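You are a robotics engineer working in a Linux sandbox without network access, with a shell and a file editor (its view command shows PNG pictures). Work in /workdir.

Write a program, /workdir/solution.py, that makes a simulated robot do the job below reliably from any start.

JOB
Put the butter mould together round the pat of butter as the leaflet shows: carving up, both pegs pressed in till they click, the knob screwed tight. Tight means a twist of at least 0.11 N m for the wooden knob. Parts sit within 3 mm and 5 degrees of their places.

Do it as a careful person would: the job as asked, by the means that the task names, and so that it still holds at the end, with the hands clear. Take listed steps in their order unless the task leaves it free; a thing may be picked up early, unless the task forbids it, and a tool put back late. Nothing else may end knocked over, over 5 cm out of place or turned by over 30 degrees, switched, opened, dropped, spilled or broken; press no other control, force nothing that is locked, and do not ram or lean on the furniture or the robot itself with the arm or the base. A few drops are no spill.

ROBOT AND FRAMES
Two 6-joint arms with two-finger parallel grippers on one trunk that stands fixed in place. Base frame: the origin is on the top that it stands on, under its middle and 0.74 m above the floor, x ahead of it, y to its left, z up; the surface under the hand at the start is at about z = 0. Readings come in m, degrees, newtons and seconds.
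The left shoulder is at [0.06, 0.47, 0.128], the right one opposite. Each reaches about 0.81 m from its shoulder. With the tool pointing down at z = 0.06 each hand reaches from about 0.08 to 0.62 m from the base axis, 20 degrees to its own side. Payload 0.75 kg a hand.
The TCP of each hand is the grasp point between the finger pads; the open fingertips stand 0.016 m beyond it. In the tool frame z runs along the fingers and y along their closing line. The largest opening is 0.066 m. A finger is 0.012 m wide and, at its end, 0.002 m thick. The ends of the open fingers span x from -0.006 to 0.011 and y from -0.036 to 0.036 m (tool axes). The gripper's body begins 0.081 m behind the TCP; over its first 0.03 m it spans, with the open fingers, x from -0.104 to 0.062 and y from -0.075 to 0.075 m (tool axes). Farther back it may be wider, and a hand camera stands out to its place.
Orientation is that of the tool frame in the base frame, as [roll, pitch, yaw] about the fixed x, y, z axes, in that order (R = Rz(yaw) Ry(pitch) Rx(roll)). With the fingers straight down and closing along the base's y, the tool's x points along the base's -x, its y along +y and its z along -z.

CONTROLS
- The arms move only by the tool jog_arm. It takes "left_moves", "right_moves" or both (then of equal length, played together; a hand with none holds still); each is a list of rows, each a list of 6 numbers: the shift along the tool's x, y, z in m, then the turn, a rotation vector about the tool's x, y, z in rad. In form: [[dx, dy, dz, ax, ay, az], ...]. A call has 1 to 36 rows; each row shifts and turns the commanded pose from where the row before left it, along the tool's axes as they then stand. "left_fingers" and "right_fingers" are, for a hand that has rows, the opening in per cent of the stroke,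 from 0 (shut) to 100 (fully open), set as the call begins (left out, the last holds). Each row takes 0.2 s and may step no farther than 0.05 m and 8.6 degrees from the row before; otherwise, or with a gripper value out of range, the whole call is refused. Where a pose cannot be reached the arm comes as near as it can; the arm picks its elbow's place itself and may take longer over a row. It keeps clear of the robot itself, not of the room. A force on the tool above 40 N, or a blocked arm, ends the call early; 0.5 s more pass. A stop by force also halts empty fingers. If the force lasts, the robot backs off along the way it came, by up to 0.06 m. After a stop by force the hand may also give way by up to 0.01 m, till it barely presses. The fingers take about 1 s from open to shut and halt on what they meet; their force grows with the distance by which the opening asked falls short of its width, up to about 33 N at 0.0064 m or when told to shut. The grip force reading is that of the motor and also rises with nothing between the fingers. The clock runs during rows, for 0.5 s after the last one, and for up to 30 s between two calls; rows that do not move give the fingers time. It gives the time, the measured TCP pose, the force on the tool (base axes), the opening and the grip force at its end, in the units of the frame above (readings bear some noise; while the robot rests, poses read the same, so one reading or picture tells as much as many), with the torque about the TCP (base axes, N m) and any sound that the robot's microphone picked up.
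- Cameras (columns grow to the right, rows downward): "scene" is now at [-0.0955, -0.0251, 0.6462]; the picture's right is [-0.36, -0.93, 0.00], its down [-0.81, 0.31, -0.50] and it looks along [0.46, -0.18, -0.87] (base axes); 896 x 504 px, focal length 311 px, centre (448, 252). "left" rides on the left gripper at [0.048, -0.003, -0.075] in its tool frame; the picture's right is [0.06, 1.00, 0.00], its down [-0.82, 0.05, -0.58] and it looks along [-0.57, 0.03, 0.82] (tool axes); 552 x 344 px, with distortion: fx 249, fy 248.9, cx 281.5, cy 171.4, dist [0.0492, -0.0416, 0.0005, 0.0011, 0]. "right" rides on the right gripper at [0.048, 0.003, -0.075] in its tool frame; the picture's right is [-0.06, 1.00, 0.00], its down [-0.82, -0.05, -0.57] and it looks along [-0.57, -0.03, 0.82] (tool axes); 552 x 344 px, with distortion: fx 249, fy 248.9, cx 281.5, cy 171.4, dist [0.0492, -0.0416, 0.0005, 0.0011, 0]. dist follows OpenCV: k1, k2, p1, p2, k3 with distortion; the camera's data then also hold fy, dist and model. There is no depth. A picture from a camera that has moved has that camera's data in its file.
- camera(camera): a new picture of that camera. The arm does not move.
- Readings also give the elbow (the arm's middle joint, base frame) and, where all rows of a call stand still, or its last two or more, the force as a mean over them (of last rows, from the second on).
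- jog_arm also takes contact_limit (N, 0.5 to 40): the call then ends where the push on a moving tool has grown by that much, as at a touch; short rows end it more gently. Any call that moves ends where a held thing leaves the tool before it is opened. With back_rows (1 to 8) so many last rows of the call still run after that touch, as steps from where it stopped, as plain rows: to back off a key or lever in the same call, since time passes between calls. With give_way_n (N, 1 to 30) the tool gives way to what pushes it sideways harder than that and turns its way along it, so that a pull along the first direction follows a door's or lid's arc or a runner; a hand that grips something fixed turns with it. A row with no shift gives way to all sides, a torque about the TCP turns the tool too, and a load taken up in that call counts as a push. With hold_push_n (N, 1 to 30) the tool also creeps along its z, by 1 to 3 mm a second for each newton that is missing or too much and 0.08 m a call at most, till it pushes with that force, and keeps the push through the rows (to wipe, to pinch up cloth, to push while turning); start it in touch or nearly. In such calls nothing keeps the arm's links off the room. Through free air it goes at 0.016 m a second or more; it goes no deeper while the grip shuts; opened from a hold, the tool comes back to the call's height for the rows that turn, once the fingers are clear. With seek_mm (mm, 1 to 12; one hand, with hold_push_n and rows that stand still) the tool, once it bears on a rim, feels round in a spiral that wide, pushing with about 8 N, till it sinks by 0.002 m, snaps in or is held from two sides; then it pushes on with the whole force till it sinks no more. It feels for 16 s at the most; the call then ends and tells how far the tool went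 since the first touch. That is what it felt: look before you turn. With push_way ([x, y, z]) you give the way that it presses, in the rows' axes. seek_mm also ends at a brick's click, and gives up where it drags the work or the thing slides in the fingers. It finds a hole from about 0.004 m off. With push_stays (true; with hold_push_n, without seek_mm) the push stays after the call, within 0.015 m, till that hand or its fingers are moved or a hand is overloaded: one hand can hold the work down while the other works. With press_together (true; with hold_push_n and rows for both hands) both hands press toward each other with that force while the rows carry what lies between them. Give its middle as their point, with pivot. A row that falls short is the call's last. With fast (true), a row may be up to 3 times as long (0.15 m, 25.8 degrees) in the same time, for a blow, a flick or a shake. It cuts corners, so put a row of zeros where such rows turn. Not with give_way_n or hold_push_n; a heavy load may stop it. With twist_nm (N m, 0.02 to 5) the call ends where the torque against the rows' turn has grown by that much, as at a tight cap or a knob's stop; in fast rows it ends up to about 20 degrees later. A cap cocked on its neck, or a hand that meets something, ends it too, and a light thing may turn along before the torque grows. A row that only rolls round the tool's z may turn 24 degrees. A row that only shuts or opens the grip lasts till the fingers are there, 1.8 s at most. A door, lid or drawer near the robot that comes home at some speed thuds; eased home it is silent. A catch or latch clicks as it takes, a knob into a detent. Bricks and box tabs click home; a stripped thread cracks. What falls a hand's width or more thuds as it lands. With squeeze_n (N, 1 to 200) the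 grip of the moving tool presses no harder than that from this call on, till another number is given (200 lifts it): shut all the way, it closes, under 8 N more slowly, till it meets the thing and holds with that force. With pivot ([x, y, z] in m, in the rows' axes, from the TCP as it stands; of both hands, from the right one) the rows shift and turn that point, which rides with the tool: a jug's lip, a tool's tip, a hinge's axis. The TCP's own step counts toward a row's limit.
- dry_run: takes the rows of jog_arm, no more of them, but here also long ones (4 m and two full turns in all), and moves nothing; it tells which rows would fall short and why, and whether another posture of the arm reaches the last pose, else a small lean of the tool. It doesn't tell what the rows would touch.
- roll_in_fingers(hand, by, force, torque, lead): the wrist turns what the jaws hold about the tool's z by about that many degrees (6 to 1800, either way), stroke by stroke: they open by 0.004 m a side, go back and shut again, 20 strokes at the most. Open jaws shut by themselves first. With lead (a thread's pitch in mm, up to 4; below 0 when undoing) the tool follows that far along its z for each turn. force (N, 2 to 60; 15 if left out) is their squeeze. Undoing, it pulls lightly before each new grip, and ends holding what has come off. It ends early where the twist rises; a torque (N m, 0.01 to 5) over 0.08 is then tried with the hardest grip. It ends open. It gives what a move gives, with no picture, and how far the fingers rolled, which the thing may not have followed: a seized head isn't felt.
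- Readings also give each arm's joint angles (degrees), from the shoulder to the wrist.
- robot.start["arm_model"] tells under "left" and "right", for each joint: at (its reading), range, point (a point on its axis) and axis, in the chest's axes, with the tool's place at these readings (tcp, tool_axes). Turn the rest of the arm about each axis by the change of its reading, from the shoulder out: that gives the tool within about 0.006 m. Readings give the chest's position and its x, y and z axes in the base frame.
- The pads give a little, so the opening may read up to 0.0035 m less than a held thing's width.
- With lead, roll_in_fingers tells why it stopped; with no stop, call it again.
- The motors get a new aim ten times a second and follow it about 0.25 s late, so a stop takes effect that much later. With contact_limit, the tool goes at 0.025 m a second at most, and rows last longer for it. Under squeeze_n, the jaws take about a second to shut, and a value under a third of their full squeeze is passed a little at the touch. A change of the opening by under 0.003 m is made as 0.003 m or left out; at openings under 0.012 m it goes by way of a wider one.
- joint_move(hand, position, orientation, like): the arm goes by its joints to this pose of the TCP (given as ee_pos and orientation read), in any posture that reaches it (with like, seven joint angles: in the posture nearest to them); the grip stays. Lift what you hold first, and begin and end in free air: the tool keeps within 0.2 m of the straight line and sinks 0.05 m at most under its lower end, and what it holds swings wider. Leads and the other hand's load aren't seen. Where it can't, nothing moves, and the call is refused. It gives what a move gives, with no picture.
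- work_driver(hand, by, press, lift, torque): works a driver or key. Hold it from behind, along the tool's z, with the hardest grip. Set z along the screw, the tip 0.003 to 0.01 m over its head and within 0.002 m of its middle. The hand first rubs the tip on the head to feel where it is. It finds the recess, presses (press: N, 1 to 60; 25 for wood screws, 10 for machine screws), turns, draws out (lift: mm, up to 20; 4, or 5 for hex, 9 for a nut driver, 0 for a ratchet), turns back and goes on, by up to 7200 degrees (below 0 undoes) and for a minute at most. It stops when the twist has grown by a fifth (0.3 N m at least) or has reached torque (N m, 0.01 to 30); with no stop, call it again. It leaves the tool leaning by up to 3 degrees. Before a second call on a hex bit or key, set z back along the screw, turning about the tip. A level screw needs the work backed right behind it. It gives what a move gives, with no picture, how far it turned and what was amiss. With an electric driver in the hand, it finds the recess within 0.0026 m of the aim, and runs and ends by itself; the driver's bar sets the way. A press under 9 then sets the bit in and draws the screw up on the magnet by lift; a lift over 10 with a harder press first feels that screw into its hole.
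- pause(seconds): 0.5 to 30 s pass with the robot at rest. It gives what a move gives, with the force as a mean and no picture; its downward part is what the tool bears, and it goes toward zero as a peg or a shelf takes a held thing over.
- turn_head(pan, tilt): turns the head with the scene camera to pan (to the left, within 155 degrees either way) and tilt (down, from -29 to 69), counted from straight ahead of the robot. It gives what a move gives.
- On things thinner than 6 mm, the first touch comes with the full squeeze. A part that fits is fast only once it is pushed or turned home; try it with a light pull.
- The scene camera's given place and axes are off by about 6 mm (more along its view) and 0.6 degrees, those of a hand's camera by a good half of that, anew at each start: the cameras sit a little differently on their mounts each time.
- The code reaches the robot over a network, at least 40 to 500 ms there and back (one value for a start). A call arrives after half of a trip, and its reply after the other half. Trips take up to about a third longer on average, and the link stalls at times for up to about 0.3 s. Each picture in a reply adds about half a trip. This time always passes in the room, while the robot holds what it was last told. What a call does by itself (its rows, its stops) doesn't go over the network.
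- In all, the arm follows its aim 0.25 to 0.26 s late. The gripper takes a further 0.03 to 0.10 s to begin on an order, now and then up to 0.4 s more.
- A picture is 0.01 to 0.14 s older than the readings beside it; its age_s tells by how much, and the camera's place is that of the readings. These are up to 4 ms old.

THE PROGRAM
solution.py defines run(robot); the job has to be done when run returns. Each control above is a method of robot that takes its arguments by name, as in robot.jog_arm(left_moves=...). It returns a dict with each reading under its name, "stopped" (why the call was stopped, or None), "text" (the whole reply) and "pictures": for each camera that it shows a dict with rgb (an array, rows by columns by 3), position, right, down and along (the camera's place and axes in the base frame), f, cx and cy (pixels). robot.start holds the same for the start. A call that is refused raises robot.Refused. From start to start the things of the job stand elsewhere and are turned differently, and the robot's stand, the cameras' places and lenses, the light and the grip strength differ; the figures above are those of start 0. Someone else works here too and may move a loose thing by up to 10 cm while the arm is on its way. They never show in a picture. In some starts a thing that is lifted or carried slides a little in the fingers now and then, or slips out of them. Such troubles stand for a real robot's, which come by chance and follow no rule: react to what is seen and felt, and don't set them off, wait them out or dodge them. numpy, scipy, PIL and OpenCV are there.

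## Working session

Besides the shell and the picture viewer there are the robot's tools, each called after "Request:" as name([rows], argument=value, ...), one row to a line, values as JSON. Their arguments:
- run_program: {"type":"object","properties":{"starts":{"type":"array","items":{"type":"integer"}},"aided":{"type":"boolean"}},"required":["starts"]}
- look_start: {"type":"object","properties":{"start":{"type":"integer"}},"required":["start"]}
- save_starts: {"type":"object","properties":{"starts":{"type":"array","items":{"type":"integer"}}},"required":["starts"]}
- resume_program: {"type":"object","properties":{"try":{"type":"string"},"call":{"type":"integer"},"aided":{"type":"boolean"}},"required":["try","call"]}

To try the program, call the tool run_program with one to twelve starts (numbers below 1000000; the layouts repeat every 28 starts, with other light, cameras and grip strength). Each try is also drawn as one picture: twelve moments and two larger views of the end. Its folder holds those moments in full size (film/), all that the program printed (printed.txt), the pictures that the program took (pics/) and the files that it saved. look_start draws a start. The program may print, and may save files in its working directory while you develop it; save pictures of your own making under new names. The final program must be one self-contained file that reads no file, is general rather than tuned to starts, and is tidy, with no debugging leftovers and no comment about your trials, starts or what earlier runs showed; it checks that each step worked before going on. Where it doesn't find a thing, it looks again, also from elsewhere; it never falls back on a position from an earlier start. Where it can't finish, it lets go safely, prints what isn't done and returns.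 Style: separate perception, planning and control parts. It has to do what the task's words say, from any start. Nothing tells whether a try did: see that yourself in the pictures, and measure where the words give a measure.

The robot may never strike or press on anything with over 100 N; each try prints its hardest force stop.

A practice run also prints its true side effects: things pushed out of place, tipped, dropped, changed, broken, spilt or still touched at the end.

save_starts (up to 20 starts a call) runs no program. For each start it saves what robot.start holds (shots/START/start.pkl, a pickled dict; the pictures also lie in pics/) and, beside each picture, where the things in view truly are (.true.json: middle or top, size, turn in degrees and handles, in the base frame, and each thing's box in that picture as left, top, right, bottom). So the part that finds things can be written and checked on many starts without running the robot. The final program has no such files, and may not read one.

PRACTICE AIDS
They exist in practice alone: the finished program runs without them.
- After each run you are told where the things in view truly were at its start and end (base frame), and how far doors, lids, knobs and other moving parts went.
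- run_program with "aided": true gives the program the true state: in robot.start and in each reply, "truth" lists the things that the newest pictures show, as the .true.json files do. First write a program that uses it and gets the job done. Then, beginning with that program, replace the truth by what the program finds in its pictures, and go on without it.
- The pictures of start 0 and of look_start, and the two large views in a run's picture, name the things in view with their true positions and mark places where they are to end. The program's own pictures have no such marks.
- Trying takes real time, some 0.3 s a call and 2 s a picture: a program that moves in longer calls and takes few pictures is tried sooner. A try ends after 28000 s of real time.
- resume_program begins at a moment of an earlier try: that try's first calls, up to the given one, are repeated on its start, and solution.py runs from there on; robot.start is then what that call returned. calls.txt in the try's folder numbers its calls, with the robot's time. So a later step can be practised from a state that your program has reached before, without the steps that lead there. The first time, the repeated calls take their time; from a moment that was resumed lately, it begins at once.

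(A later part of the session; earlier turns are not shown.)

View /workdir/runs/050_start50/film.png

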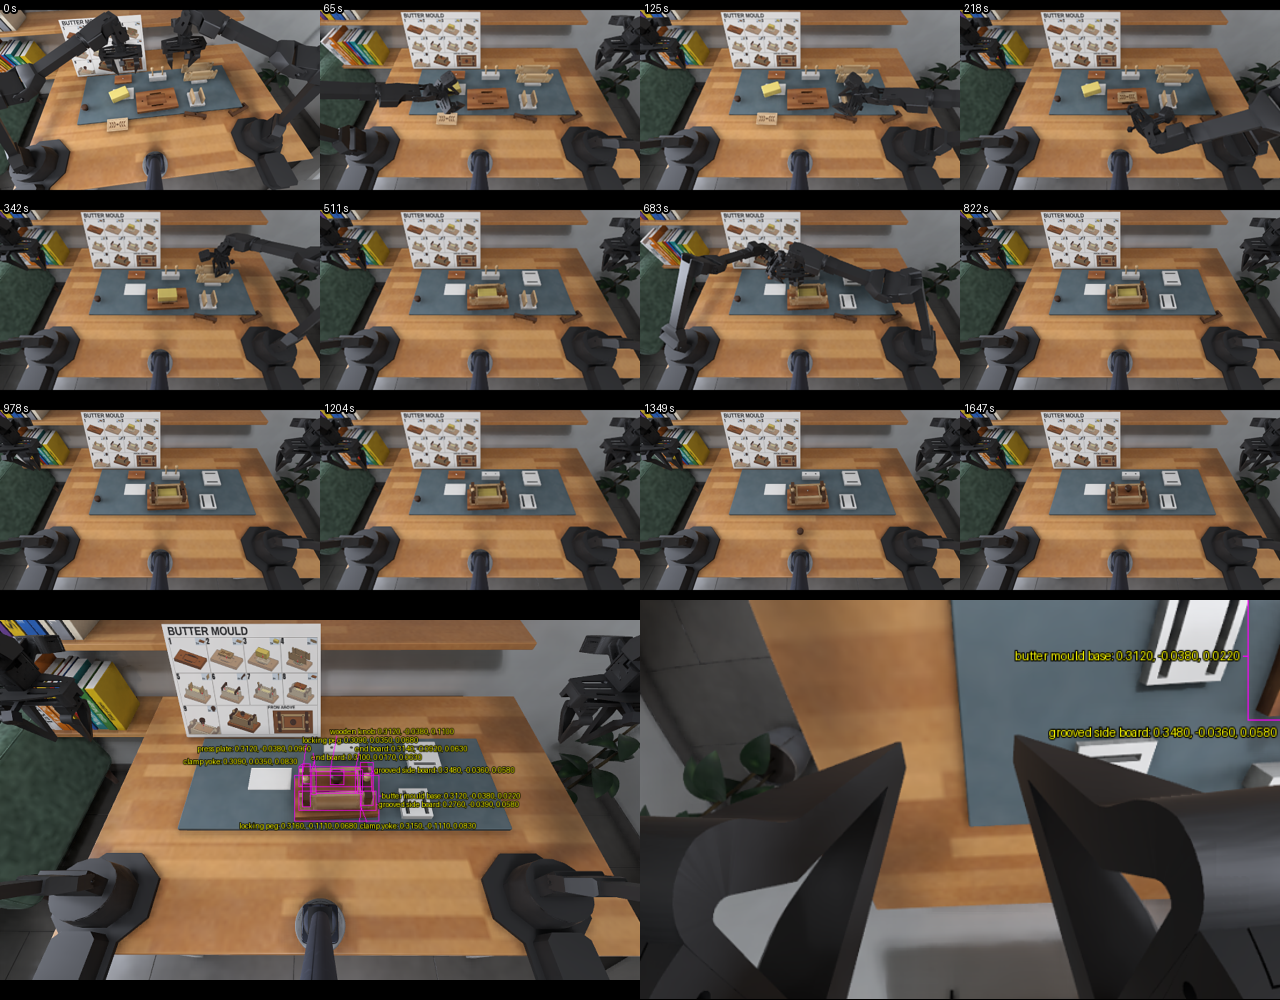

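```bash
cd /workdir && cat src/g_arm.py; tail -22 runs/050_start50/calls.txt | cut -c1-330
```

```text
# ======================================================================
# Control
# ======================================================================

# The fingers' squeeze in newtons: on butter, on the knob, and their hardest.
BUTTER_SQUEEZE, SCREWING_SQUEEZE, FULL_SQUEEZE = 4.5, 22, 200

# The twist in newton metres at which the knob is seated, and that which it must have taken, with a margin.
SNUG, TIGHT = 0.12, 0.15


class Arm:
    """Moves one arm. Poses given to it are true ones; `read` and `command` are as the motors count."""

    # How far each joint sags and how far its friction holds it back: by itself, and for a metre of lever.
    SAG = np.array([[0, -0.33, 0.55, 0, -0.1, 0], [0, 2.67, 0, 2.5, 2, 0]]) * DEG
    DRAG = np.array([[0.18, 0, 0.35, 0.17, 0.18, 0.17], [0, 1.6, 0, 0, 0, 0]]) * DEG
    # How far each joint gives for a newton metre.
    GIVE = np.array([0.23, 0.23, 0.15, 0.95, 0.95, 0.95]) * DEG

    def __init__(self, robot, name):
        self.robot, self.name = robot, name
        self.kinematics = Kinematics([0.06, 0.47 if name == "left" else -0.47, 0.128])
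        self.calibration = Calibration(name, self.kinematics)
        self.part = self.grip = self.taken = self.picture = None
        self.heard = ""
        self.trim, self.bias = np.zeros(6), np.eye(4)
        self.note(robot.start)
        self.command = self.read

    def note(self, reply):
        rotation = Rotation.from_euler("xyz", reply[self.name + "_orientation"], degrees=True).as_matrix()
        self.read = frame(rotation, reply[self.name + "_ee_pos"]) @ self.bias
        self.opening = reply[self.name + "_opening"]
        self.angles = reply[self.name + "_joint angles"]
        self.force = np.array(reply[self.name + "_wrist_force"])
        self.twist = reply[self.name + "_moment"][2]
        self.heard += reply.get("heard") or ""
        return reply

    @property
    def tool(self):
        return self.kinematics.forward(self.calibration.true_angles(self.read))

    def holds(self):
        """Whether the fingers stand as far apart as the part that they were shut on is wide."""
        return self.part is not None and -4.5 * MM < self.opening - self.taken.width < 2.5 * MM

    def clicked(self):
        return "snap" in self.heard or "click" in self.heard

    def grasp(self):
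        return Grasp(inverse(self.grip), self.taken.width)

    def centred_grip(self):
        """The grip as the pads allow it: the part may have slid along them and swung about their closing line."""
        motion = self.grip @ self.taken.tool
        swing = turn(Y * (turn_vector(motion[:3, :3]) @ Y))
        return frame(swing, (carry(motion, PADS[None])[0]) * [1, 0, 1] - swing @ PADS) @ inverse(self.taken.tool)

    def look(self):
        picture = Picture(self.robot.camera(camera=self.name)["pictures"][self.name])
        read = picture.pose @ inverse(self.calibration.read_mount)
        gap = difference(inverse(self.read) @ read, np.eye(4))
        if np.all(np.abs(gap) < spread(2, 0.5)):
            self.bias = nudged(self.bias, 0.25 * gap)
        self.read = read
        picture.pose = self.tool @ self.calibration.mount
        picture.mask_fingers(self.tool, self.opening)
        if self.calibration.board_redness is not None:
            picture.mark_warm(self.calibration.board_redness)
        self.picture = picture if self.opening > FULL_OPENING - 2 * MM else self.picture
        return picture

    def jog(self, poses, opening=None, **options):
        """Commands the poses, one for each row. The robot sums up the rows, each taken to four decimals."""
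        if opening is not None:
            options[self.name + "_fingers"] = float(np.clip(100 * opening / FULL_OPENING, 0, 100))
        poses = [pose for a, b in zip([self.command] + poses, poses) for pose in line(a, b, 0.048, 8.4 * DEG)]
        for start in range(0, len(poses), 36):
            command, rows = self.command, []
            for pose in poses[start:start + 36]:
                step = inverse(command) @ pose
                rows.append(np.r_[step[:3, 3], turn_vector(step[:3, :3])].round(4).tolist())
                command = command @ frame(turn(rows[-1][3:]), rows[-1][:3])
            reply = self.note(self.robot.jog_arm(**{self.name + "_moves": rows}, **options))
            self.command = command
            if reply["stopped"]:
                self.anchor()
                break
        return reply

    def wait(self, seconds):
        return self.note(self.robot.pause(seconds=seconds))

    def anchor(self, command=None):
        """Commands a pose outright, by default the present one, so that the command is known again."""
        self.command = self.led(self.kinematics.solve(self.read), 0) if command is None else command
        orientation = Rotation.from_matrix(self.command[:3, :3]).as_euler("xyz", degrees=True)
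        try:
            self.note(self.robot.joint_move(hand=self.name, position=self.command[:3, 3].tolist(),
                                            orientation=orientation.tolist(), like=list(self.angles)))
        except self.robot.Refused as refusal:
            dbg("EVENT anchor refused", refusal)
            self.command = self.read @ inverse(self.bias) if command is None else command

    def led(self, q, way, push=0):
        """The command that brings the joints to q against their weight, their friction and a downward push."""
        levers = self.kinematics.levers(q)
        lead = way * (self.DRAG[0] + self.DRAG[1] * np.abs(levers)) - self.SAG[0] - self.SAG[1] * levers
        lead += push * self.GIVE * levers
        return self.kinematics.forward(q + lead + self.trim) @ inverse(self.bias)

    def run(self, postures, **options):
        """Goes through the postures, given as the motors count them, one for each row."""
        postures = np.array([self.kinematics.solve(self.read), *postures])
        ways = np.tanh(np.diff(postures, axis=0) / (0.04 * DEG))
        poses = [self.led(q, way) for q, way in zip(postures[1:], ways)]
        reply = self.jog(poses + [poses[-1], self.led(postures[-1], 0)], **options)
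        if reply["stopped"]:
            raise Trouble(f"the {self.name} arm was stopped: {reply['stopped']}")

    def follow(self, postures, speed=1.0, **options):
        """Goes through the true postures, gently at both ends."""
        postures = np.array([self.calibration.read_angles(q) for q in postures])
        poses = [self.kinematics.forward(q) for q in postures]
        efforts = [max(np.divide(apart(a, b), [0.035, 6.5 * DEG])) + 1e-6 for a, b in zip(poses, poses[1:])]
        along = np.cumsum([0] + efforts) / speed
        marks = [0]
        while marks[-1] < along[-1]:
            marks.append(marks[-1] + min(1, 0.2 + 0.7 * marks[-1], 0.15 + 0.45 * (along[-1] - marks[-1])))
        marks = np.array(marks[1:]) * along[-1] / marks[-1]
        self.trim = np.zeros(6)
        self.run(np.array([np.interp(marks, along, angles) for angles in postures.T]).T, **options)
        before = self.read
        self.anchor(self.command)
        dbg("anchored", difference(self.read, before) / spread(1, 1), difference(self.read, poses[-1]) / spread(1, 1))

    def trace(self, tools, **options):
        """Takes the tool through the true poses, one for each row."""
        self.run([self.calibration.read_angles(self.kinematics.solve(tool)) for tool in tools], **options)

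    def reach(self, goal, step=5 * MM, **options):
        """Goes straight to a goal close by."""
        self.trace(line(self.tool, goal, step), **options)

    def settle(self, goal, within=spread([0.8, 0.8, 1.2], 0.3), tries=4):
        """Goes to the goal, and again till the tool rests there."""
        for count in range(tries):
            self.reach(goal)
            miss = difference(goal, self.tool)
            dbg("settle", miss / spread(1, 1))
            if np.all(np.abs(miss) < within):
                return
            if np.linalg.norm(miss[:3]) > (7 if count else 12) * MM:
                raise Trouble(f"something is in the way of the {self.name} arm")
            self.trim += 0.4 * (self.kinematics.solve(goal) - self.kinematics.solve(self.tool))

    def press(self, tool, forces):
        """Pushes straight down at this pose, with one of the forces for each row."""
        q = self.calibration.read_angles(self.kinematics.solve(tool))
        return self.jog([self.led(q, 0, force) for force in forces])

    def screw(self, tools, push=0, **options):
        """Turns the tool clockwise through the true poses while it pushes down; returns whether a twist stopped it."""
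        postures = [self.calibration.read_angles(self.kinematics.solve(tool)) for tool in tools]
        stopped = self.jog([self.led(q, np.eye(6)[5], push) for q in postures], **options)["stopped"]
        if stopped and "torque" not in stopped:
            raise Trouble(f"the {self.name} arm was stopped: {stopped}")
        return bool(stopped)

    def fingers(self, opening, **options):
        return self.jog([self.command], opening, **options)
702 1598.0 s jog_arm
703 1606.3 s jog_arm
704 1607.4 s jog_arm
705 1609.0 s jog_arm
706 1610.9 s jog_arm
707 1612.1 s joint_move
708 1613.5 s jog_arm
709 1615.5 s jog_arm
710 1617.3 s jog_arm
711 1618.5 s jog_arm
712 1619.6 s jog_arm
713 1621.2 s jog_arm
714 1622.7 s jog_arm
715 1625.6 s jog_arm
716 1626.1 s camera
717 1627.3 s camera
718 1630.0 s pause
719 1632.4 s pause
720 1635.5 s jog_arm
721 1643.8 s jog_arm
722 1645.5 s jog_arm
723 1646.8 s joint_move
```

```bash
cd /workdir && awk '$1>=183' runs/050_start40/dbg.txt | cut -c1-200 | head -90
```

```text
184 fits 0.99/19 0.67/120 0.72/329 0.78/316
184 fuse [0.99 0.98 1.   0.93] [-1.12 -1.19 -1.59  0.42 -0.15 -0.06]
184 base [-0.21 -0.46  0.04 -0.02 -0.08  0.05]
184 grip [ 0.13  0.05 -0.15  0.32 -0.03  0.05]
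184 stands [ 0.1  -0.19  0.25  0.06 -0.3   0.02]
184 sunk 9.6 of 9.5
189 fits 0.99/52 0.94/161 0.70/326 0.76/349
189 fuse [0.99 0.99 1.   0.88] [-1.13 -1.72 -1.24  0.43 -0.15 -0.01]
189 base [ 0.05  0.41 -0.34 -0.09  0.   -0.04]
189 SEATED side [-0.53  0.09 -0.39 -0.04 -0.12  0.11] [0.55 0.27 0.59]
189 [ck s3 call 189 t=331 real 327 robot 163 cpu 51]
191 anchored [0. 0. 0. 0. 0. 0.] [-0.06  0.61  0.18  0.07  0.17  0.1 ]
193 anchored [ 0.3 -0.  -0.1  0.  -0.1 -0. ] [ 0.92 -0.15  0.96 -0.3  -0.1  -0.29]
195 confirm plate 1.3 [-0.03  0.    0.03  0.08 -0.19  0.07]
195 confirm yoke 0.99 [ 0.21 -0.1  -0.28  0.34  0.38  0.11]
195 confirm yoke 0.94 [-0.06  0.08 -0.08  0.16 -0.1   0.09]
195 confirm knob 0.63 [ 0.06  0.04 -0.04 -0.02 -0.11 -0.01]
195 ROUTE side 14.86 right -0.77 False
197 anchored [-0.   0.   0.1  0.1  0.  -0. ] [-1.1   0.17  0.66  0.07 -0.21  0.11]
198 spot side 0.92 207 [-1.88  0.75  0.12 -0.39 -0.23  0.12]
199 EVENT anchor refused it found no way there; nothing moved
199 anchored [0. 0. 0. 0. 0. 0.] [ 4.87 -2.32  7.73  3.45  0.47  1.44]
200 spot side 0.79 250 [ 2.86  0.56  0.4  -1.01  0.86  0.31]
200 MISHAP the side cannot be gripped as planned
205 anchored [-13.92  12.9   11.95  -2.88  -0.35  -1.37] [ 2.29 -0.44 -1.19  0.26  0.45 -0.  ]
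207 confirm plate 1.29 [-0.01 -0.02  0.04  0.09 -0.19  0.07]
207 confirm yoke 0.98 [ 0.19 -0.08 -0.29  0.31  0.5   0.16]
207 confirm yoke 0.93 [-0.04  0.11 -0.09  0.1  -0.03  0.01]
207 confirm knob 0.63 [ 0.05  0.06 -0.03 -0.01 -0.08 -0.  ]
207 ROUTE side 20.1 right -0.64 left -0.94 False
209 anchored [0.1 0.  0.  0.  0.  0. ] [ 0.47  0.53  0.14 -0.1   0.15 -0.04]
210 spot side 0.49 208 [-5.15 -1.21 -1.    0.62  0.07 -0.06]
212 anchored [ 0.1 -0.1  0.1  0.   0.   0. ] [0.08 0.55 0.3  0.   0.18 0.01]
213 spot side 0.39 141 [ 0.4   2.7  -0.95  0.26 -0.65 -0.22]
213 MISHAP the side is not where it was
218 anchored [0.  0.  0.5 0.  0.  0. ] [-0.13 -0.52 -1.4   0.09  0.26 -0.23]
220 confirm plate 1.29 [-0.06  0.01  0.05  0.05 -0.1  -0.01]
220 confirm yoke 0.98 [ 0.16 -0.15 -0.27  0.28  0.54  0.11]
220 confirm yoke 0.93 [-0.18  0.1  -0.09  0.08 -0.15  0.07]
220 confirm knob 0.63 [-0.01 -0.02 -0.04  0.03 -0.08 -0.  ]
220 confirm side 1.01 [ 4.73  0.33 -0.03  0.34 -0.89 -0.79]
220 ROUTE side 14.56 right -0.77 False
222 anchored [ 0.  -0.1  0.   0.   0.   0. ] [ 0.36  0.24 -0.34 -0.08  0.09  0.13]
223 spot side 0.9 193 [ 2.33  0.52  0.62  0.33 -0.26 -0.29]
224 EVENT anchor refused it found no way there; nothing moved
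224 anchored [0. 0. 0. 0. 0. 0.] [ 5.2  -2.41  6.98  3.56  0.4   1.54]
225 spot side 0.85 231 [ 2.94  1.52  2.77 -0.15 -0.04  0.37]
226 settle [-6.62  1.83 -2.08 -2.7  -0.48 -1.14]
227 settle [-2.78 -0.06 -2.12 -1.71 -0.22 -0.65]
228 settle [-0.14 -0.83  0.76 -1.12 -0.13 -0.88]
229 spot side 0.8 176 [-1.26  0.67 -0.4   0.31  0.67 -0.3 ]
229 MISHAP the side cannot be gripped as planned
234 anchored [-14.12  12.9   11.35  -3.     0.03  -1.15] [ 1.24  0.18 -3.39  0.08  0.9   0.17]
236 confirm plate 1.3 [-0.03 -0.02  0.04  0.07 -0.22  0.06]
236 confirm yoke 0.98 [ 0.21 -0.13 -0.28  0.32  0.45  0.12]
236 confirm yoke 0.94 [ 0.03  0.04 -0.08  0.15 -0.03  0.1 ]
236 confirm knob 0.63 [ 0.04  0.1  -0.03 -0.08 -0.12 -0.01]
236 ROUTE side 20.15 right -0.64 left -0.94 False
238 anchored [-0.   -0.1  -0.   -0.    0.07  0.08] [ 0.77  0.47 -0.54 -0.01  0.15  0.32]
239 spot side 0.5 270 [-4.01 -1.61 -2.79 -0.34  0.52  0.13]
241 anchored [ 0.3  -0.    0.1   0.   -0.07 -0.08] [ 0.   -0.33  0.44  0.19  0.26 -0.03]
242 spot side 0.38 142 [ 0.19  3.72 -0.99  0.54 -1.91 -0.31]
242 MISHAP the side is not where it was
Traceback (most recent call last):
  File "/workdir/dev/harness.py", line 57, in run
    try: exp.main(job)
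         ~~~~~~~~^^^^^
  File "/workdir/dev/exp.py", line 11, in main
    job.persist(job.seat,job.STEPS[job.done]); job.done+=1; save(job,f's{job.done}')
    ~~~~~~~~~~~^^^^^^^^^^^^^^^^^^^^^^^^^^^^^^
  File "/workdir/dev/built.py", line 2220, in persist
    raise Trouble("too many mishaps")
built.Trouble: too many mishaps
242 [ck last call 242 t=445 real 418 robot 207 cpu 70]
```

```bash
cd /workdir && awk '$1>=575' runs/050_start43/dbg.txt | grep -v "settle\|anchored\|grip \|base \[" | cut -c1-200 | head -90
```

```text
575 shut 57.5 miss [ 0.23 -0.06 -1.47 -0.01 -0.1   0.05]
577 held 0.94 91 [ 0.3   0.16 -0.12 -0.05 -0.11 -0.01]
579 watch 55 1.08
583 fits 0.95/46 0.95/92 0.73/509 0.72/130
583 fuse [0.99 0.99 0.99 0.01] [-2.9   1.3  -0.59  0.19 -0.05  0.2 ]
583 stands [ 1.41 -0.45 35.74  4.97 -3.34 -0.5 ]
586 fits 0.93/70 0.88/91 0.75/452 0.27/164
586 fuse [1. 1. 1.] [-2.65  0.84  0.14  0.12 -0.07  0.16]
586 stands [ 2.75  1.89 21.99  4.2  -1.75 -0.05]
595 fits 0.81/86 0.86/92 0.69/458 0.28/137
595 fuse [0.99 1.   1.  ] [-2.23  1.12 -0.19  0.29 -0.46  0.1 ]
595 stands [-2.5  -1.9  12.4   2.98 -1.93 -0.02]
595 sunk 4.74 of 3.5
598 fits 0.82/113 0.88/91 0.72/456 0.34/135
598 fuse [1. 1. 1.] [-2.95  1.02 -0.25  0.03 -0.08  0.19]
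598 stands [ 0.81 -0.37 11.07  0.2   1.15 -0.2 ]
598 sunk 1.84 of 5.0
602 fits 0.71/118 0.89/91 0.69/472 0.22/166
602 fuse [0.99 1.   1.  ] [-2.58  0.91  0.18 -0.04 -0.36  0.21]
602 stands [ 0.57  3.21 16.54  3.45 -3.19  0.27]
607 fits 0.89/75 0.83/91 0.67/482 0.24/139
607 fuse [0.99 1.   1.  ] [-1.91  1.53  0.17  0.51 -0.46  0.01]
607 stands [-2.51 -2.13 12.91  3.42 -1.57  0.09]
607 sunk 4.13 of 3.5
610 fits 0.90/101 0.92/91 0.73/454 0.34/136
610 fuse [1. 1. 1.] [-2.38  1.06 -0.15 -0.12 -0.26  0.18]
610 stands [ 0.25 -0.66 11.05  0.48  0.66 -0.36]
610 sunk 2.14 of 5.0
614 fits 0.92/95 0.88/89 0.72/464 0.25/165
614 fuse [1. 1. 1.] [-2.79  0.89 -0.12 -0.09 -0.06  0.3 ]
614 stands [ 2.66 -0.12 18.38  3.56 -2.01  0.1 ]
621 fits 0.91/81 0.89/92 0.70/467 0.22/162
621 fuse [1. 1. 1.] [-2.38  0.83 -0.11  0.01 -0.33  0.2 ]
621 stands [-2.78 -1.81 14.56  3.17 -3.52 -0.03]
621 sunk 4.01 of 3.5
624 fits 0.85/81 0.88/91 0.72/461 0.25/137
624 fuse [1. 1. 1.] [-2.22  0.61 -0.05 -0.01 -0.36  0.28]
624 stands [ 0.31 -0.58 12.19  0.32  1.1  -0.13]
624 sunk 0.7 of 5.0
628 fits 0.91/76 0.92/83 0.70/474 0.24/164
628 fuse [1.   0.98 1.  ] [-2.78  0.69  0.04  0.01 -0.26  0.28]
628 stands [ 6.34  1.84 25.44  4.39 -1.39 -0.43]
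637 fits 0.70/100 0.85/92 0.60/482 0.35/142
637 fuse [0.99 0.97 1.  ] [-1.99  0.81 -1.1  -0.34 -0.69  0.05]
637 stands [-3.46 -1.47 12.65  0.95 -4.08  0.05]
637 sunk 5.28 of 3.5
640 fits 0.71/90 0.88/92 0.68/506 0.20/143
640 fuse [0.98 1.   1.  ] [-1.7   3.33 -2.8   0.84 -0.15  0.73]
640 stands [-3.17  1.2   8.72  1.52  0.82  0.73]
640 sunk 3.82 of 5.0
645 fits 0.81/130 0.98/104 0.73/515 0.25/106
645 fuse [1. 1. 1.] [-2.91  0.57  0.17  0.04 -0.09  0.35]
645 SEATED plate [-1.72  0.02  7.57 -0.02 -0.08 -0.03] [1.74 0.05 7.65]
649 fits 0.88/388 0.90/169 0.73/530 0.35/152
649 fuse [1.   0.98 1.  ] [-3.09 -0.07  0.32  0.32  0.34  0.35]
649 SEATED plate [ 3.02  1.63  7.3  -0.27 -0.47  0.14] [3.09 1.74 7.84]
649 MISHAP the plate does not sit in its place
658 confirm knob 0.96 [-0.29 -0.21  0.    0.05 -0.05  0.01]
658 ROUTE plate 8.35 right -1.00 False
661 spot plate 0.84 166 [ 1.9  -6.25  0.99 -0.76  0.18  0.01]
664 spot plate 0.99 110 [-0.37  0.04 -0.77  0.42  0.26 -0.02]
667 spot plate 0.99 110 [ 0.01  0.2  -1.31  0.06 -0.46 -0.06]
667 MISHAP the plate cannot be gripped as planned
674 confirm knob 0.96 [-0.2  -0.12  0.01  0.07 -0.06  0.01]
674 MISHAP the hands cannot bring the plate to its place
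678 confirm knob 0.96 [-0.32 -0.16  0.01  0.   -0.03 -0.01]
678 MISHAP the hands cannot bring the plate to its place
Traceback (most recent call last):
  File "/workdir/dev/harness.py", line 57, in run
    try: exp.main(job)
         ~~~~~~~~^^^^^
  File "/workdir/dev/exp.py", line 11, in main
    job.persist(job.seat,job.STEPS[job.done]); job.done+=1; save(job,f's{job.done}')
    ~~~~~~~~~~~^^^^^^^^^^^^^^^^^^^^^^^^^^^^^^
  File "/workdir/dev/built.py", line 2220, in persist
    raise Trouble("too many mishaps")
built.Trouble: too many mishaps
678 [ck last call 678 t=1163 real 1070 robot 677 cpu 172]
```

```bash
cd /workdir && awk '$1>=128' runs/050_start33/dbg.txt | grep -v "settle\|anchored\|grip \|base \[\|confirm" | cut -c1-200 | head -70
```

```text
132 ROUTE side 0.72 right -1.00 False
135 spot side 0.91 208 [-1.56  0.24 -0.61 -0.38  0.06  0.02]
138 spot side 0.92 156 [ 0.18  0.92 -0.91  0.3  -0.13  0.01]
140 spot side 0.89 153 [-0.1   0.02  0.12  0.3  -0.32 -0.04]
142 shut 11.2 miss [-0.15  0.74  0.65 -0.15 -0.14  0.16]
144 held 0.83 128 [-0.73 -0.79  0.72 -0.13 -0.16  0.02]
145 EVENT jog_arm stopped in row 6 (right hand): the held thing left the tool; the commanded pose is now the measured one None
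146 MISHAP the right arm was stopped: stopped in row 6 (right hand): the held thing left the tool; the commanded pose is now the measured one
152 find side 0.61 0.15 -0.03 0.03 [204.57 537.27   5.96  90.09  -0.77   0.03]
152 ROUTE side 0.74 right -1.00 False
155 spot side 0.96 209 [-1.54  0.44 -0.76 -0.33 -0.    0.03]
158 spot side 0.92 157 [ 0.12  1.17 -1.34  0.33 -0.2  -0.01]
160 spot side 0.87 152 [ 0.13 -0.12  0.22  0.34 -0.19  0.04]
163 shut 11.2 miss [ 0.59 -0.44 -0.76 -0.26 -0.23  0.07]
165 held 0.79 125 [ 0.87  0.39 -1.18 -0.24  0.62 -0.07]
167 watch 20 1.05
171 fits 0.73/77 0.85/126 0.69/405 0.79/344
171 fuse [0.94 0.94 0.99 0.98] [-2.   -1.12  0.83  0.16 -0.27 -0.12]
171 stands [  2.53 -22.08  23.71  18.03   3.04  -1.16]
174 fits 0.63/70 0.85/126 0.73/361 0.79/311
174 fuse [0.97 0.99 1.   0.99] [-1.99 -1.64  0.98  0.22 -0.18 -0.27]
174 stands [  0.71 -19.51  13.07  18.44   3.15  -1.08]
181 fits 0.71/35 0.82/126 0.72/354 0.75/268
181 fuse [0.99 0.97 1.   0.99] [-1.9  -1.8   0.72  0.26 -0.03 -0.27]
181 stands [  5.3  -18.84   5.95  15.04   4.15  -0.23]
181 sunk 4.59 of 5.0
184 fits 0.99/19 0.70/126 0.70/346 0.70/283
184 fuse [0.99 0.97 1.   0.94] [-1.54 -2.49  1.52  0.38 -0.28 -0.14]
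184 stands [-0.31  0.    0.22 -0.19 -0.11  0.07]
184 sunk 9.71 of 9.5
189 fits 0.99/49 0.92/156 0.69/343 0.72/331
189 fuse [0.99 0.97 1.   0.98] [-1.76 -1.4   0.78  0.39 -0.13 -0.17]
189 SEATED side [ 0.3   0.06 -0.14 -0.03 -0.08 -0.02] [0.3  0.1  0.28]
189 [ck s3 call 189 t=373 real 352 robot 166 cpu 57]
195 MISHAP the hands cannot bring the side to its place
199 MISHAP the hands cannot bring the side to its place
203 MISHAP the hands cannot bring the side to its place
207 find side 1.05 0.11 -0.01 -0.08 [ 374.71 -195.05   18.48   68.86  -71.56  -70.49]
207 MISHAP the hands cannot bring the side to its place
Traceback (most recent call last):
  File "/workdir/dev/harness.py", line 57, in run
    try: exp.main(job)
         ~~~~~~~~^^^^^
  File "/workdir/dev/exp.py", line 11, in main
    job.persist(job.seat,job.STEPS[job.done]); job.done+=1; save(job,f's{job.done}')
    ~~~~~~~~~~~^^^^^^^^^^^^^^^^^^^^^^^^^^^^^^
  File "/workdir/dev/built.py", line 2220, in persist
    raise Trouble("too many mishaps")
built.Trouble: too many mishaps
207 [ck last call 207 t=409 real 391 robot 179 cpu 67]
```

```bash
cd /workdir && cat dev/show.py; cat dev/load.py; ls runs/050_start33/pics | tail -12; ls runs/050_start33/film; cat src/b_models.py
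```

```text
# usage: show.py RUN call... : overlays of the world model as before that picture
import sys; sys.path.insert(0,'/workdir/dev')
exec(open('/workdir/dev/load.py').read()); import harness,built
ims=[]; sc=float(os.environ.get('SC',1.4))
for n,(p,a,job) in shots(sys.argv[1],list(map(int,sys.argv[2:]))).items():
    items=job.world.things()+[(b.part.shape,b.tool@b.grip) for b in job.arms if b.part]
    im=overlay(p,[(s,T) for s,T in items if hasattr(s,'outline')],sc,gamma=.8)
    if a: im[cv2.resize(cv2.morphologyEx(p.clear,cv2.MORPH_GRADIENT,np.ones((2,2))),im.shape[1::-1],interpolation=0)>0]=(255,0,255)
    cv2.putText(im,str(n),(5,20),0,.7,(255,0,0),2); ims.append(im)
sheet(ims,cols=min(2,len(ims)))
import glob as _g, pickle, sys, time, os
sys.path.insert(0,"/workdir/dev")
for _f in sorted(_g.glob('/workdir/src/[a-z]_*.py')): exec(compile(open(_f).read(),_f,'exec'))
def dbg(*a): print("   ",*[round(float(x),2) if isinstance(x,(float,np.floating)) else x for x in a])
np.set_printoptions(precision=2,suppress=True,linewidth=190)
KIND={'butter mould base':'base','carved print block':'block','butter pat':'butter','grooved side board':'side','end board':'end','clamp yoke':'yoke','press plate':'plate','locking peg':'peg','wooden knob':'knob','work board':'board'}
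def overlay(p,items,sc=2,crop=None,gamma=1):
    im=cv2.resize((255*(p.rgb/255.)**gamma).astype(np.uint8),None,fx=sc,fy=sc,interpolation=cv2.INTER_CUBIC)
    for k,(sh,T) in enumerate(items):
        P,D,_=edges_in_sight(p,sh,T,[it for j,it in enumerate(items) if j!=k])
        for u in (p.pixels(carry(T,P))+.5)*sc-.5: cv2.circle(im,(int(round(u[0])),int(round(u[1]))),1 if sc>2 else 0,(0,255,255),-1)
    return im if crop is None else im[int(crop[1]*sc):int(crop[3]*sc),int(crop[0]*sc):int(crop[2]*sc)]
def sheet(ims,fn='/tmp/a.png',cols=2,rot=False):
    h=max(i.shape[0] for i in ims);w=max(i.shape[1] for i in ims); W=np.zeros((h*((len(ims)+cols-1)//cols),w*cols,3),np.uint8)
    for k,i in enumerate(ims): W[k//cols*h:k//cols*h+i.shape[0],k%cols*w:k%cols*w+i.shape[1]]=i[::-1,::-1] if rot else i
    cv2.imwrite(fn,W[...,::-1])
def scatter(x,y,c=None,size=(300,240),title=''):
    im=np.full((size[1],size[0],3),255,np.uint8); x=np.asarray(x,float); y=np.asarray(y,float)
    fx=lambda v:int(30+(v-x.min())/(np.ptp(x)+1e-9)*(size[0]-40)); fy=lambda v:int(size[1]-20-(v-y.min())/(np.ptp(y)+1e-9)*(size[1]-35))
    cv2.line(im,(fx(0),0),(fx(0),size[1]),(200,200,200)); cv2.line(im,(0,fy(0)),(size[0],fy(0)),(200,200,200))
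    pal=[(0,0,0),(255,0,0),(0,0,255),(0,160,0),(255,160,0),(200,0,200)]
    for k in range(len(x)): cv2.circle(im,(fx(x[k]),fy(y[k])),2,pal[int(c[k])%6] if c is not None else pal[0],-1)
    for t,p in ((f'{y.max():.2f} {title}',(0,12)),(f'{y.min():.2f}',(0,size[1]-18)),(f'{x.min():.2f}',(25,size[1]-4)),(f'{x.max():.2f}',(size[0]-45,size[1]-4))): cv2.putText(im,t,p,0,0.4,(0,0,0))
    return im
def jac(k,q):
    T=k.forward(q); return np.array([difference(k.forward(q+1e-6*e),T)/1e-6 for e in np.eye(6)]).T
def shots(run,which=None):
    import harness
    st,L=harness.read_log(sorted(_g.glob(f'/workdir/runs/{run}*'))[0]); out={}
    for n,name,kw,r,snap in L:
        if name!='camera' or (which and n not in which): continue
        harness.unpacked(r)
        job=harness.restore(snap); cam=kw['camera']; p=Picture(r['pictures'][cam]); a=None
        if cam!='scene':
            a=job.arms[cam=='right']; a.read=p.pose@inverse(a.calibration.read_mount); p.pose=a.tool@a.calibration.mount; p.mask_fingers(a.tool,a.opening); a.calibration.board_redness is None or p.mark_warm(a.calibration.board_redness)
        out[n]=(p,a,job)
    return out
S=spread(1,1)
221_right.json
221_right.png
222_left.json
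222_left.png
229_scene.json
229_scene.png
233_scene.json
233_scene.png
237_scene.json
237_scene.png
241_scene.json
241_scene.png
00_0s.png
01_32s.png
02_60s.png
03_85s.png
04_116s.png
05_135s.png
06_183s.png
07_226s.png
08_269s.png
09_324s.png
10_387s.png
11_410s.png

# ======================================================================
# Models of the things (millimetres; a part's origin is the middle of its top)
# ======================================================================


class Solid:
    """Boxes that hide what lies behind them and are in the way."""

    def __init__(self, boxes):
        self.boxes = np.array(boxes)
        self.bounds = np.array([self.boxes[:, 0].min(0), self.boxes[:, 1].max(0)])


class Shape(Solid):
    """A solid of boxes less boxes, or a turned profile, with the edges that pictures show.

    Marks are thin lines that help to find the shape but not to measure it; their edge numbers are negative.
    """

    def __init__(self, add=(), cut=(), circles=(), lines=(), marks=(), profile=None, rounding=0):
        self.rounding = rounding * MM
        self.profile = None if profile is None else np.array(profile, float) * MM
        segments = [np.array(line, float) * MM for line in lines]
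        circles = [np.array(circle, float) * MM for circle in circles]
        if profile is None:
            boxes, edges = self.carve(add, cut)
            segments += [edge - np.sign(edge - boxes[0].mean(0)) * self.rounding for edge in edges]
        else:
            pairs = zip(profile, profile[1:])
            boxes = [box(-r, r, -r, r, z0, z1) for (r0, z0), (r1, z1) in pairs for r in [0.42 * (r0 + r1)]
                     if z0 > z1]
            circles += [np.array([0, 0, z, r]) for r, z in self.profile]
        pieces = [self.along_line(*segment) for segment in segments]
        pieces += [self.along_circle(*circle) for circle in circles]
        marks = [self.along_line(*np.array(mark, float) * MM) for mark in marks]
        self.points, self.tangents, edge = self.joined(marks + pieces)
        self.edge = edge - len(marks)
        super().__init__(boxes)
        self.skin = np.concatenate([box_points(b, 8 * MM) for b in self.boxes])
        self.core = np.concatenate([0.6 * box_points(b, 12 * MM) + 0.4 * b.mean(0) for b in self.boxes])

    @staticmethod
    def carve(add, cut):
        """Boxes that fill the solid, and its edges."""
        corners = np.array(list(add) + list(cut))
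        grid = [np.unique(corners[:, :, axis].round(7)) for axis in range(3)]
        middles = np.stack(np.meshgrid(*[(g[1:] + g[:-1]) / 2 for g in grid], indexing="ij"), -1)
        full = np.zeros(middles.shape[:3], bool)
        for boxes, value in ((add, True), (cut, False)):
            for low, high in boxes:
                full[np.all((middles > low) & (middles < high), -1)] = value
        edges = []
        for axis in range(3):
            i, j = [other for other in range(3) if other != axis]
            cells = np.pad(full, 1).astype(int).transpose(i, j, axis)
            sharp = (cells[1:, 1:] + cells[:-1, 1:] + cells[1:, :-1] + cells[:-1, :-1]) % 2
            for a, b in zip(*np.nonzero(sharp.any(2))):
                for ends in np.nonzero(np.diff(sharp[a, b]))[0].reshape(-1, 2):
                    edge = np.zeros((2, 3))
                    edge[:, i], edge[:, j], edge[:, axis] = grid[i][a], grid[j][b], grid[axis][ends]
                    edges.append(edge)
        boxes, left = [], full.copy()
        while left.any():
            low = np.array(np.unravel_index(np.argmax(left), left.shape))
            high = low + 1
            for axis, step in enumerate(np.eye(3, dtype=int)):
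                while high[axis] < full.shape[axis] and full[tuple(map(slice, low, high + step))].all():
                    high = high + step
                while low[axis] > 0 and full[tuple(map(slice, low - step, high))].all():
                    low = low - step
            left[tuple(map(slice, low, high))] = False
            boxes.append([[grid[axis][corner[axis]] for axis in range(3)] for corner in (low, high)])
        return np.array(boxes), edges

    @staticmethod
    def along_line(start, end):
        length = np.linalg.norm(end - start)
        count = int(np.clip(length / (1.5 * MM), 1, 45))
        margin = min(0.5, 0.7 * MM / length)
        share = margin + (1 - 2 * margin) * (np.arange(count) + 0.5) / count
        return start + (end - start) * share[:, None], np.tile(unit(end - start), (count, 1))

    @staticmethod
    def along_circle(x, y, z, radius):
        angle = np.linspace(0, 2 * np.pi, int(np.clip(radius * 4 / MM, 12, 40)), endpoint=False)
        cos, sin, zero = np.cos(angle), np.sin(angle), 0 * angle
        return [x, y, z] + radius * np.c_[cos, sin, zero], np.c_[-sin, cos, zero]

    @staticmethod
    def joined(pieces):
        edge = np.concatenate([[k] * len(points) for k, (points, _) in enumerate(pieces)])
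        return np.concatenate([p for p, _ in pieces]), np.concatenate([t for _, t in pieces]), edge

    def outline(self, eye):
        """The edge points that the shape itself leaves in sight, their tangents and edge numbers."""
        points, tangents, edge = self.points, self.tangents, self.edge
        if self.profile is not None:
            points, tangents, edge, seen = self.turned_outline(eye)
        elif self.rounding:
            outward = np.sign(points - self.bounds.mean(0)) * (1 - np.abs(tangents))
            normal = unit(np.cross(tangents, eye - points))
            normal *= np.sign((normal * outward).sum(1))[:, None]
            points, seen = points + normal * self.rounding, (normal * outward > -1e-6).all(1)
        else:
            seen = ~behind(points, eye, self.boxes)
        return points[seen], tangents[seen], edge[seen]

    def turned_outline(self, eye):
        """The top's rim, and the line along which the smooth surface turns away from the eye."""
        (radii, heights), points = self.profile.T, self.points
        slopes = np.diff(np.r_[[[0, 0]], self.profile, [[0, heights[-1]]]], axis=0)
        outward = (unit(points[:, :2]) * (eye - points)[:, :2]).sum(1)
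        facing = [slopes[k, 0] * (eye - points)[:, 2] > slopes[k, 1] * outward for k in (self.edge, self.edge + 1)]
        keep = (facing[0] != facing[1]) | (self.edge == 0)
        points, tangents, edge = points[keep], self.tangents[keep], np.minimum(self.edge[keep], 1)
        bearing, distance = np.arctan2(eye[1], eye[0]), np.hypot(eye[0], eye[1]) + 1e-9
        for (r0, z0), (r1, z1) in zip(self.profile, self.profile[1:]):
            cos = (r0 + (r1 - r0) / (z1 - z0 - 1e-9) * (eye[2] - z0)) / distance
            for side in (1, -1) if abs(cos) < 1 else ():
                out = turn(Z * (bearing + side * np.arccos(cos))) @ X
                more, along = self.along_line(out * r0 + Z * z0, out * r1 + Z * z1)
                points, tangents = np.r_[points, more], np.r_[tangents, side * along]
                edge = np.r_[edge, [1] * len(more)]
        probe = points + unit(eye - points) * np.geomspace(0.5 * MM, 0.11, 40)[:, None, None]
        radius = np.interp(-probe[..., 2], -heights, radii, left=0, right=0)
        return points, tangents, edge, ~(np.hypot(probe[..., 0], probe[..., 1]) < radius - 0.03 * MM).any(0)


class Group(Solid):
    """Shapes that stand square to one another, as one shape."""

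    def __init__(self, members):
        self.members = members
        super().__init__([np.sort(carry(pose, b), axis=0) for shape, pose in members for b in shape.boxes])
        self.core = np.concatenate([carry(pose, shape.core) for shape, pose in members])

    def outline(self, eye):
        pieces = []
        for k, (shape, pose) in enumerate(self.members):
            points, tangents, edge = shape.outline(carry(inverse(pose), eye[None])[0])
            pieces.append((carry(pose, points), tangents @ pose[:3, :3].T, np.where(edge < 0, edge, edge + 1000 * k)))
        points, tangents, edge = map(np.concatenate, zip(*pieces))
        seen = ~behind(points, eye, self.boxes)
        return points[seen], tangents[seen], edge[seen]


def both_ends(*boxes):
    return [b for one in boxes for b in (one, np.sort(one * [-1, 1, 1], axis=0))]


def both_sides(*boxes):
    return [b for one in boxes for b in (one, np.sort(one * [1, -1, 1], axis=0))]


BOARD_TOP, BASE_TOP = 12 * MM, 32 * MM
SHAPES = {
    "base": Shape([box(-105, 105, -60, 60, -20, 0)],
                  [box(-49.9, 49.9, -29.9, 29.9, -4, 1)] + both_sides(box(-30.4, 30.4, 31.6, 40.4, -12, 1)),
                  circles=[(73, 0, 0, 4.3), (-73, 0, 0, 4.3)]),
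    "block": Shape([box(-49.5, 49.5, -29.5, 29.5, -12, 0)], circles=[(0, 0, 0, 5.2)],
                   marks=[[(-41, y, 0), (41, y, 0)] for y in (-23.9, 23.9)]
                   + [[(x, -20, 0), (x, 20, 0)] for x in (-44.4, 44.4)]),
    "butter": Shape([box(-47, 47, -27, 27, -40, 0)], rounding=4.2),
    "side": Shape([box(-90, 90, -6, 6, -62, 0), box(-30, 30, -4, 4, -72, -62)],
                  both_ends(box(49.6, 58.6, 1, 7, -63, 1), box(64.6, 81.5, -7, 7, -8, 1))),
    "end": Shape([box(-4, 4, -34.5, 34.5, -62, 0)]),
    "yoke": Shape([box(-8, 8, -53, 53, -34, 0)], [box(-9, 9, -43, 43, -35, -14)], circles=[(0, 0, 0, 4.6)]),
    "peg": Shape(profile=[(5, 0), (9, -4), (9, -15), (4, -15), (4, -92.5), (3.4, -94.6), (2, -96), (0.1, -96.5)]),
    "plate": Shape([box(-49, 49, -29, 29, -12, 0)]),
    "knob": Shape(profile=[(12, 0), (16, -5), (15.1, -17.7), (10.2, -23), (9.8, -32)]),
    "board": Shape([box(-155, 155, -420, 420, -12, 0), box(23, 127, -280, -190, 0, 14),
                    box(-127, -43, -223, -147, 0, 16), box(69, 101, -50, 50, 0, 34.5)]),
}

# What else is in the way: the leaflet (in the work board's frame), the table, the camera's pole and the arms' feet.
LEAFLET = Solid([box(0, 20, -235, 235, 0, 300)]), at(165, 272, -12) @ frame(turn(Y * 28 * DEG))
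TABLE = Solid([box(-500, 1200, -1200, 1200, -500, 0)]), np.eye(4)
STANDS = Solid([box(-50, 65, -55, 55, 0, 30), box(-60, 40, -35, 35, 0, 200), box(-90, 15, -35, 35, 0, 400)]
               + both_sides(box(-150, 110, 365, 575, 0, 22), box(0, 170, 420, 530, 0, 22),
                            box(-20, 140, 392, 548, 0, 170))), np.eye(4)

FOREARM = Solid([box(-30, 330, -35, 35, -35, 35)])

# Log red over green, log blue over green and log green, each against the work board's.
RED_WOOD, PALE_WOOD, DARK_WOOD = (1.35, -1.16, -0.3), (0.69, -0.69, 1.1), (1.1, -0.7, -1.4)
COLOURS = {"base": RED_WOOD, "plate": RED_WOOD, "butter": (0.52, -1.44, 1.5), "yoke": DARK_WOOD,
           "knob": DARK_WOOD, "block": PALE_WOOD, "side": PALE_WOOD, "end": PALE_WOOD, "peg": PALE_WOOD}

# Where the racks hold their parts, in the work board's frame.
RACKED = {"side": [at(43, -235, 76, -90), at(107, -235, 76, -90)],
          "end": [at(-85, -161, 62, -90), at(-85, -209, 62, -90)],
          "peg": [at(85, 28, 96.5), at(85, -28, 96.5)]}

# Where the parts belong, in the base's frame, and the turns that leave each part as it is.
SEATS = {"block": [at(0, 0, 8)], "butter": [at(0, 0, 48)], "side": [at(0, -36, 62), at(0, 36, 62, 180)],
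         "end": [at(54.1, 0, 62), at(-54.1, 0, 62)], "yoke": [at(73, 0, 68), at(-73, 0, 68)],
         "peg": [at(73, 0, 83.5), at(-73, 0, 83.5)], "plate": [at(0, 0, 60)], "knob": [at(0, 0, 94)]}
ROUND = [at(0, 0, 0, yaw) for yaw in range(0, 360, 20)]
ALIKE = {kind: {"side": ROUND[:1], "peg": ROUND, "knob": ROUND}.get(kind, ROUND[::9]) for kind in SEATS}

# The ways in which a loose part may lie.
ON_X_FACE, ON_Y_FACE = turn(Y * 90 * DEG), turn(X * 90 * DEG)
LYING = {"yoke": [EYE, ON_X_FACE], "side": [ON_Y_FACE, ON_Y_FACE.T], "end": [ON_X_FACE], "peg": [ON_X_FACE]}

FULL_OPENING = 0.066

# The edges of a finger that its camera sees, from the finger's inner face.
FINGER_TIP, FINGER_HEEL = np.array([9.13, 0.23, 17.19]) * MM, np.array([-0.82, -0.25, 15.99]) * MM
FINGER_INNER, FINGER_OUTER = np.array([-21.35, 5.53, -40]) * MM, np.array([15.18, 15.58, -15]) * MM
FINGER_END, PADS = np.array([4, 0, 16.5]) * MM, np.array([4, 0, 11.5]) * MM


def on_finger(points, side, opening):
    return points * [1, side, 1] + Y * side * opening / 2


def finger_shape(opening):
    lines = [(FINGER_TIP, FINGER_HEEL), (FINGER_HEEL, FINGER_INNER), (FINGER_TIP, FINGER_OUTER)]
    return Shape([box(-1, 1, -1, 1, -301, -300)],
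                 lines=[on_finger(np.array(line), side, opening) / MM for line in lines for side in (1, -1)])


@functools.lru_cache(None)
def hand_model(opening):
    """The hand as a shape, and points on it with the room that each of them needs."""
    levels = np.array([17, 14, 10, 5, 0, -8, -18, -30, -42, -56, -74.0])
    back = np.interp(-levels, [-17, 42, 56, 74], [-1, -33, -33, -22])
    front = np.interp(-levels, [-17, 42, 56, 74], [9.5, 26, 26, 22])
    inner = opening / MM / 2 + np.interp(-levels, [-10, 42], [0, 4])
    outer = opening / MM / 2 + np.interp(-levels, [-17, 42], [2, 29])
    finger = np.array([(x, side * y, z) for z, x0, x1, y0, y1 in zip(levels, back, front, inner, outer)
                       for x in np.linspace(x0, x1, 5) for y in (y0, y1) for side in (1, -1)]) * MM
    body = [box(-28, 28, -76, 76, -106, -74), box(35, 63, -13, 13, -88, -62),
            box(-110, -28, -23, 23, -137, -82), box(-35, 35, -38, 38, -225, -106)]
    points = np.concatenate([finger] + [box_points(b, 14 * MM) for b in body])
    slabs = both_sides(*[box(back[k + 1], front[k + 1], inner[k], outer[k + 1], levels[k + 1], levels[k])
                         for k in range(len(levels) - 1)])
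    return Solid(np.array(slabs + body)), points, np.interp(-points[:, 2], [-0.005, 0.07], [0, 0.007])


def hand_at(tool, opening):
    return hand_model(round(opening, 3))[0], tool
```

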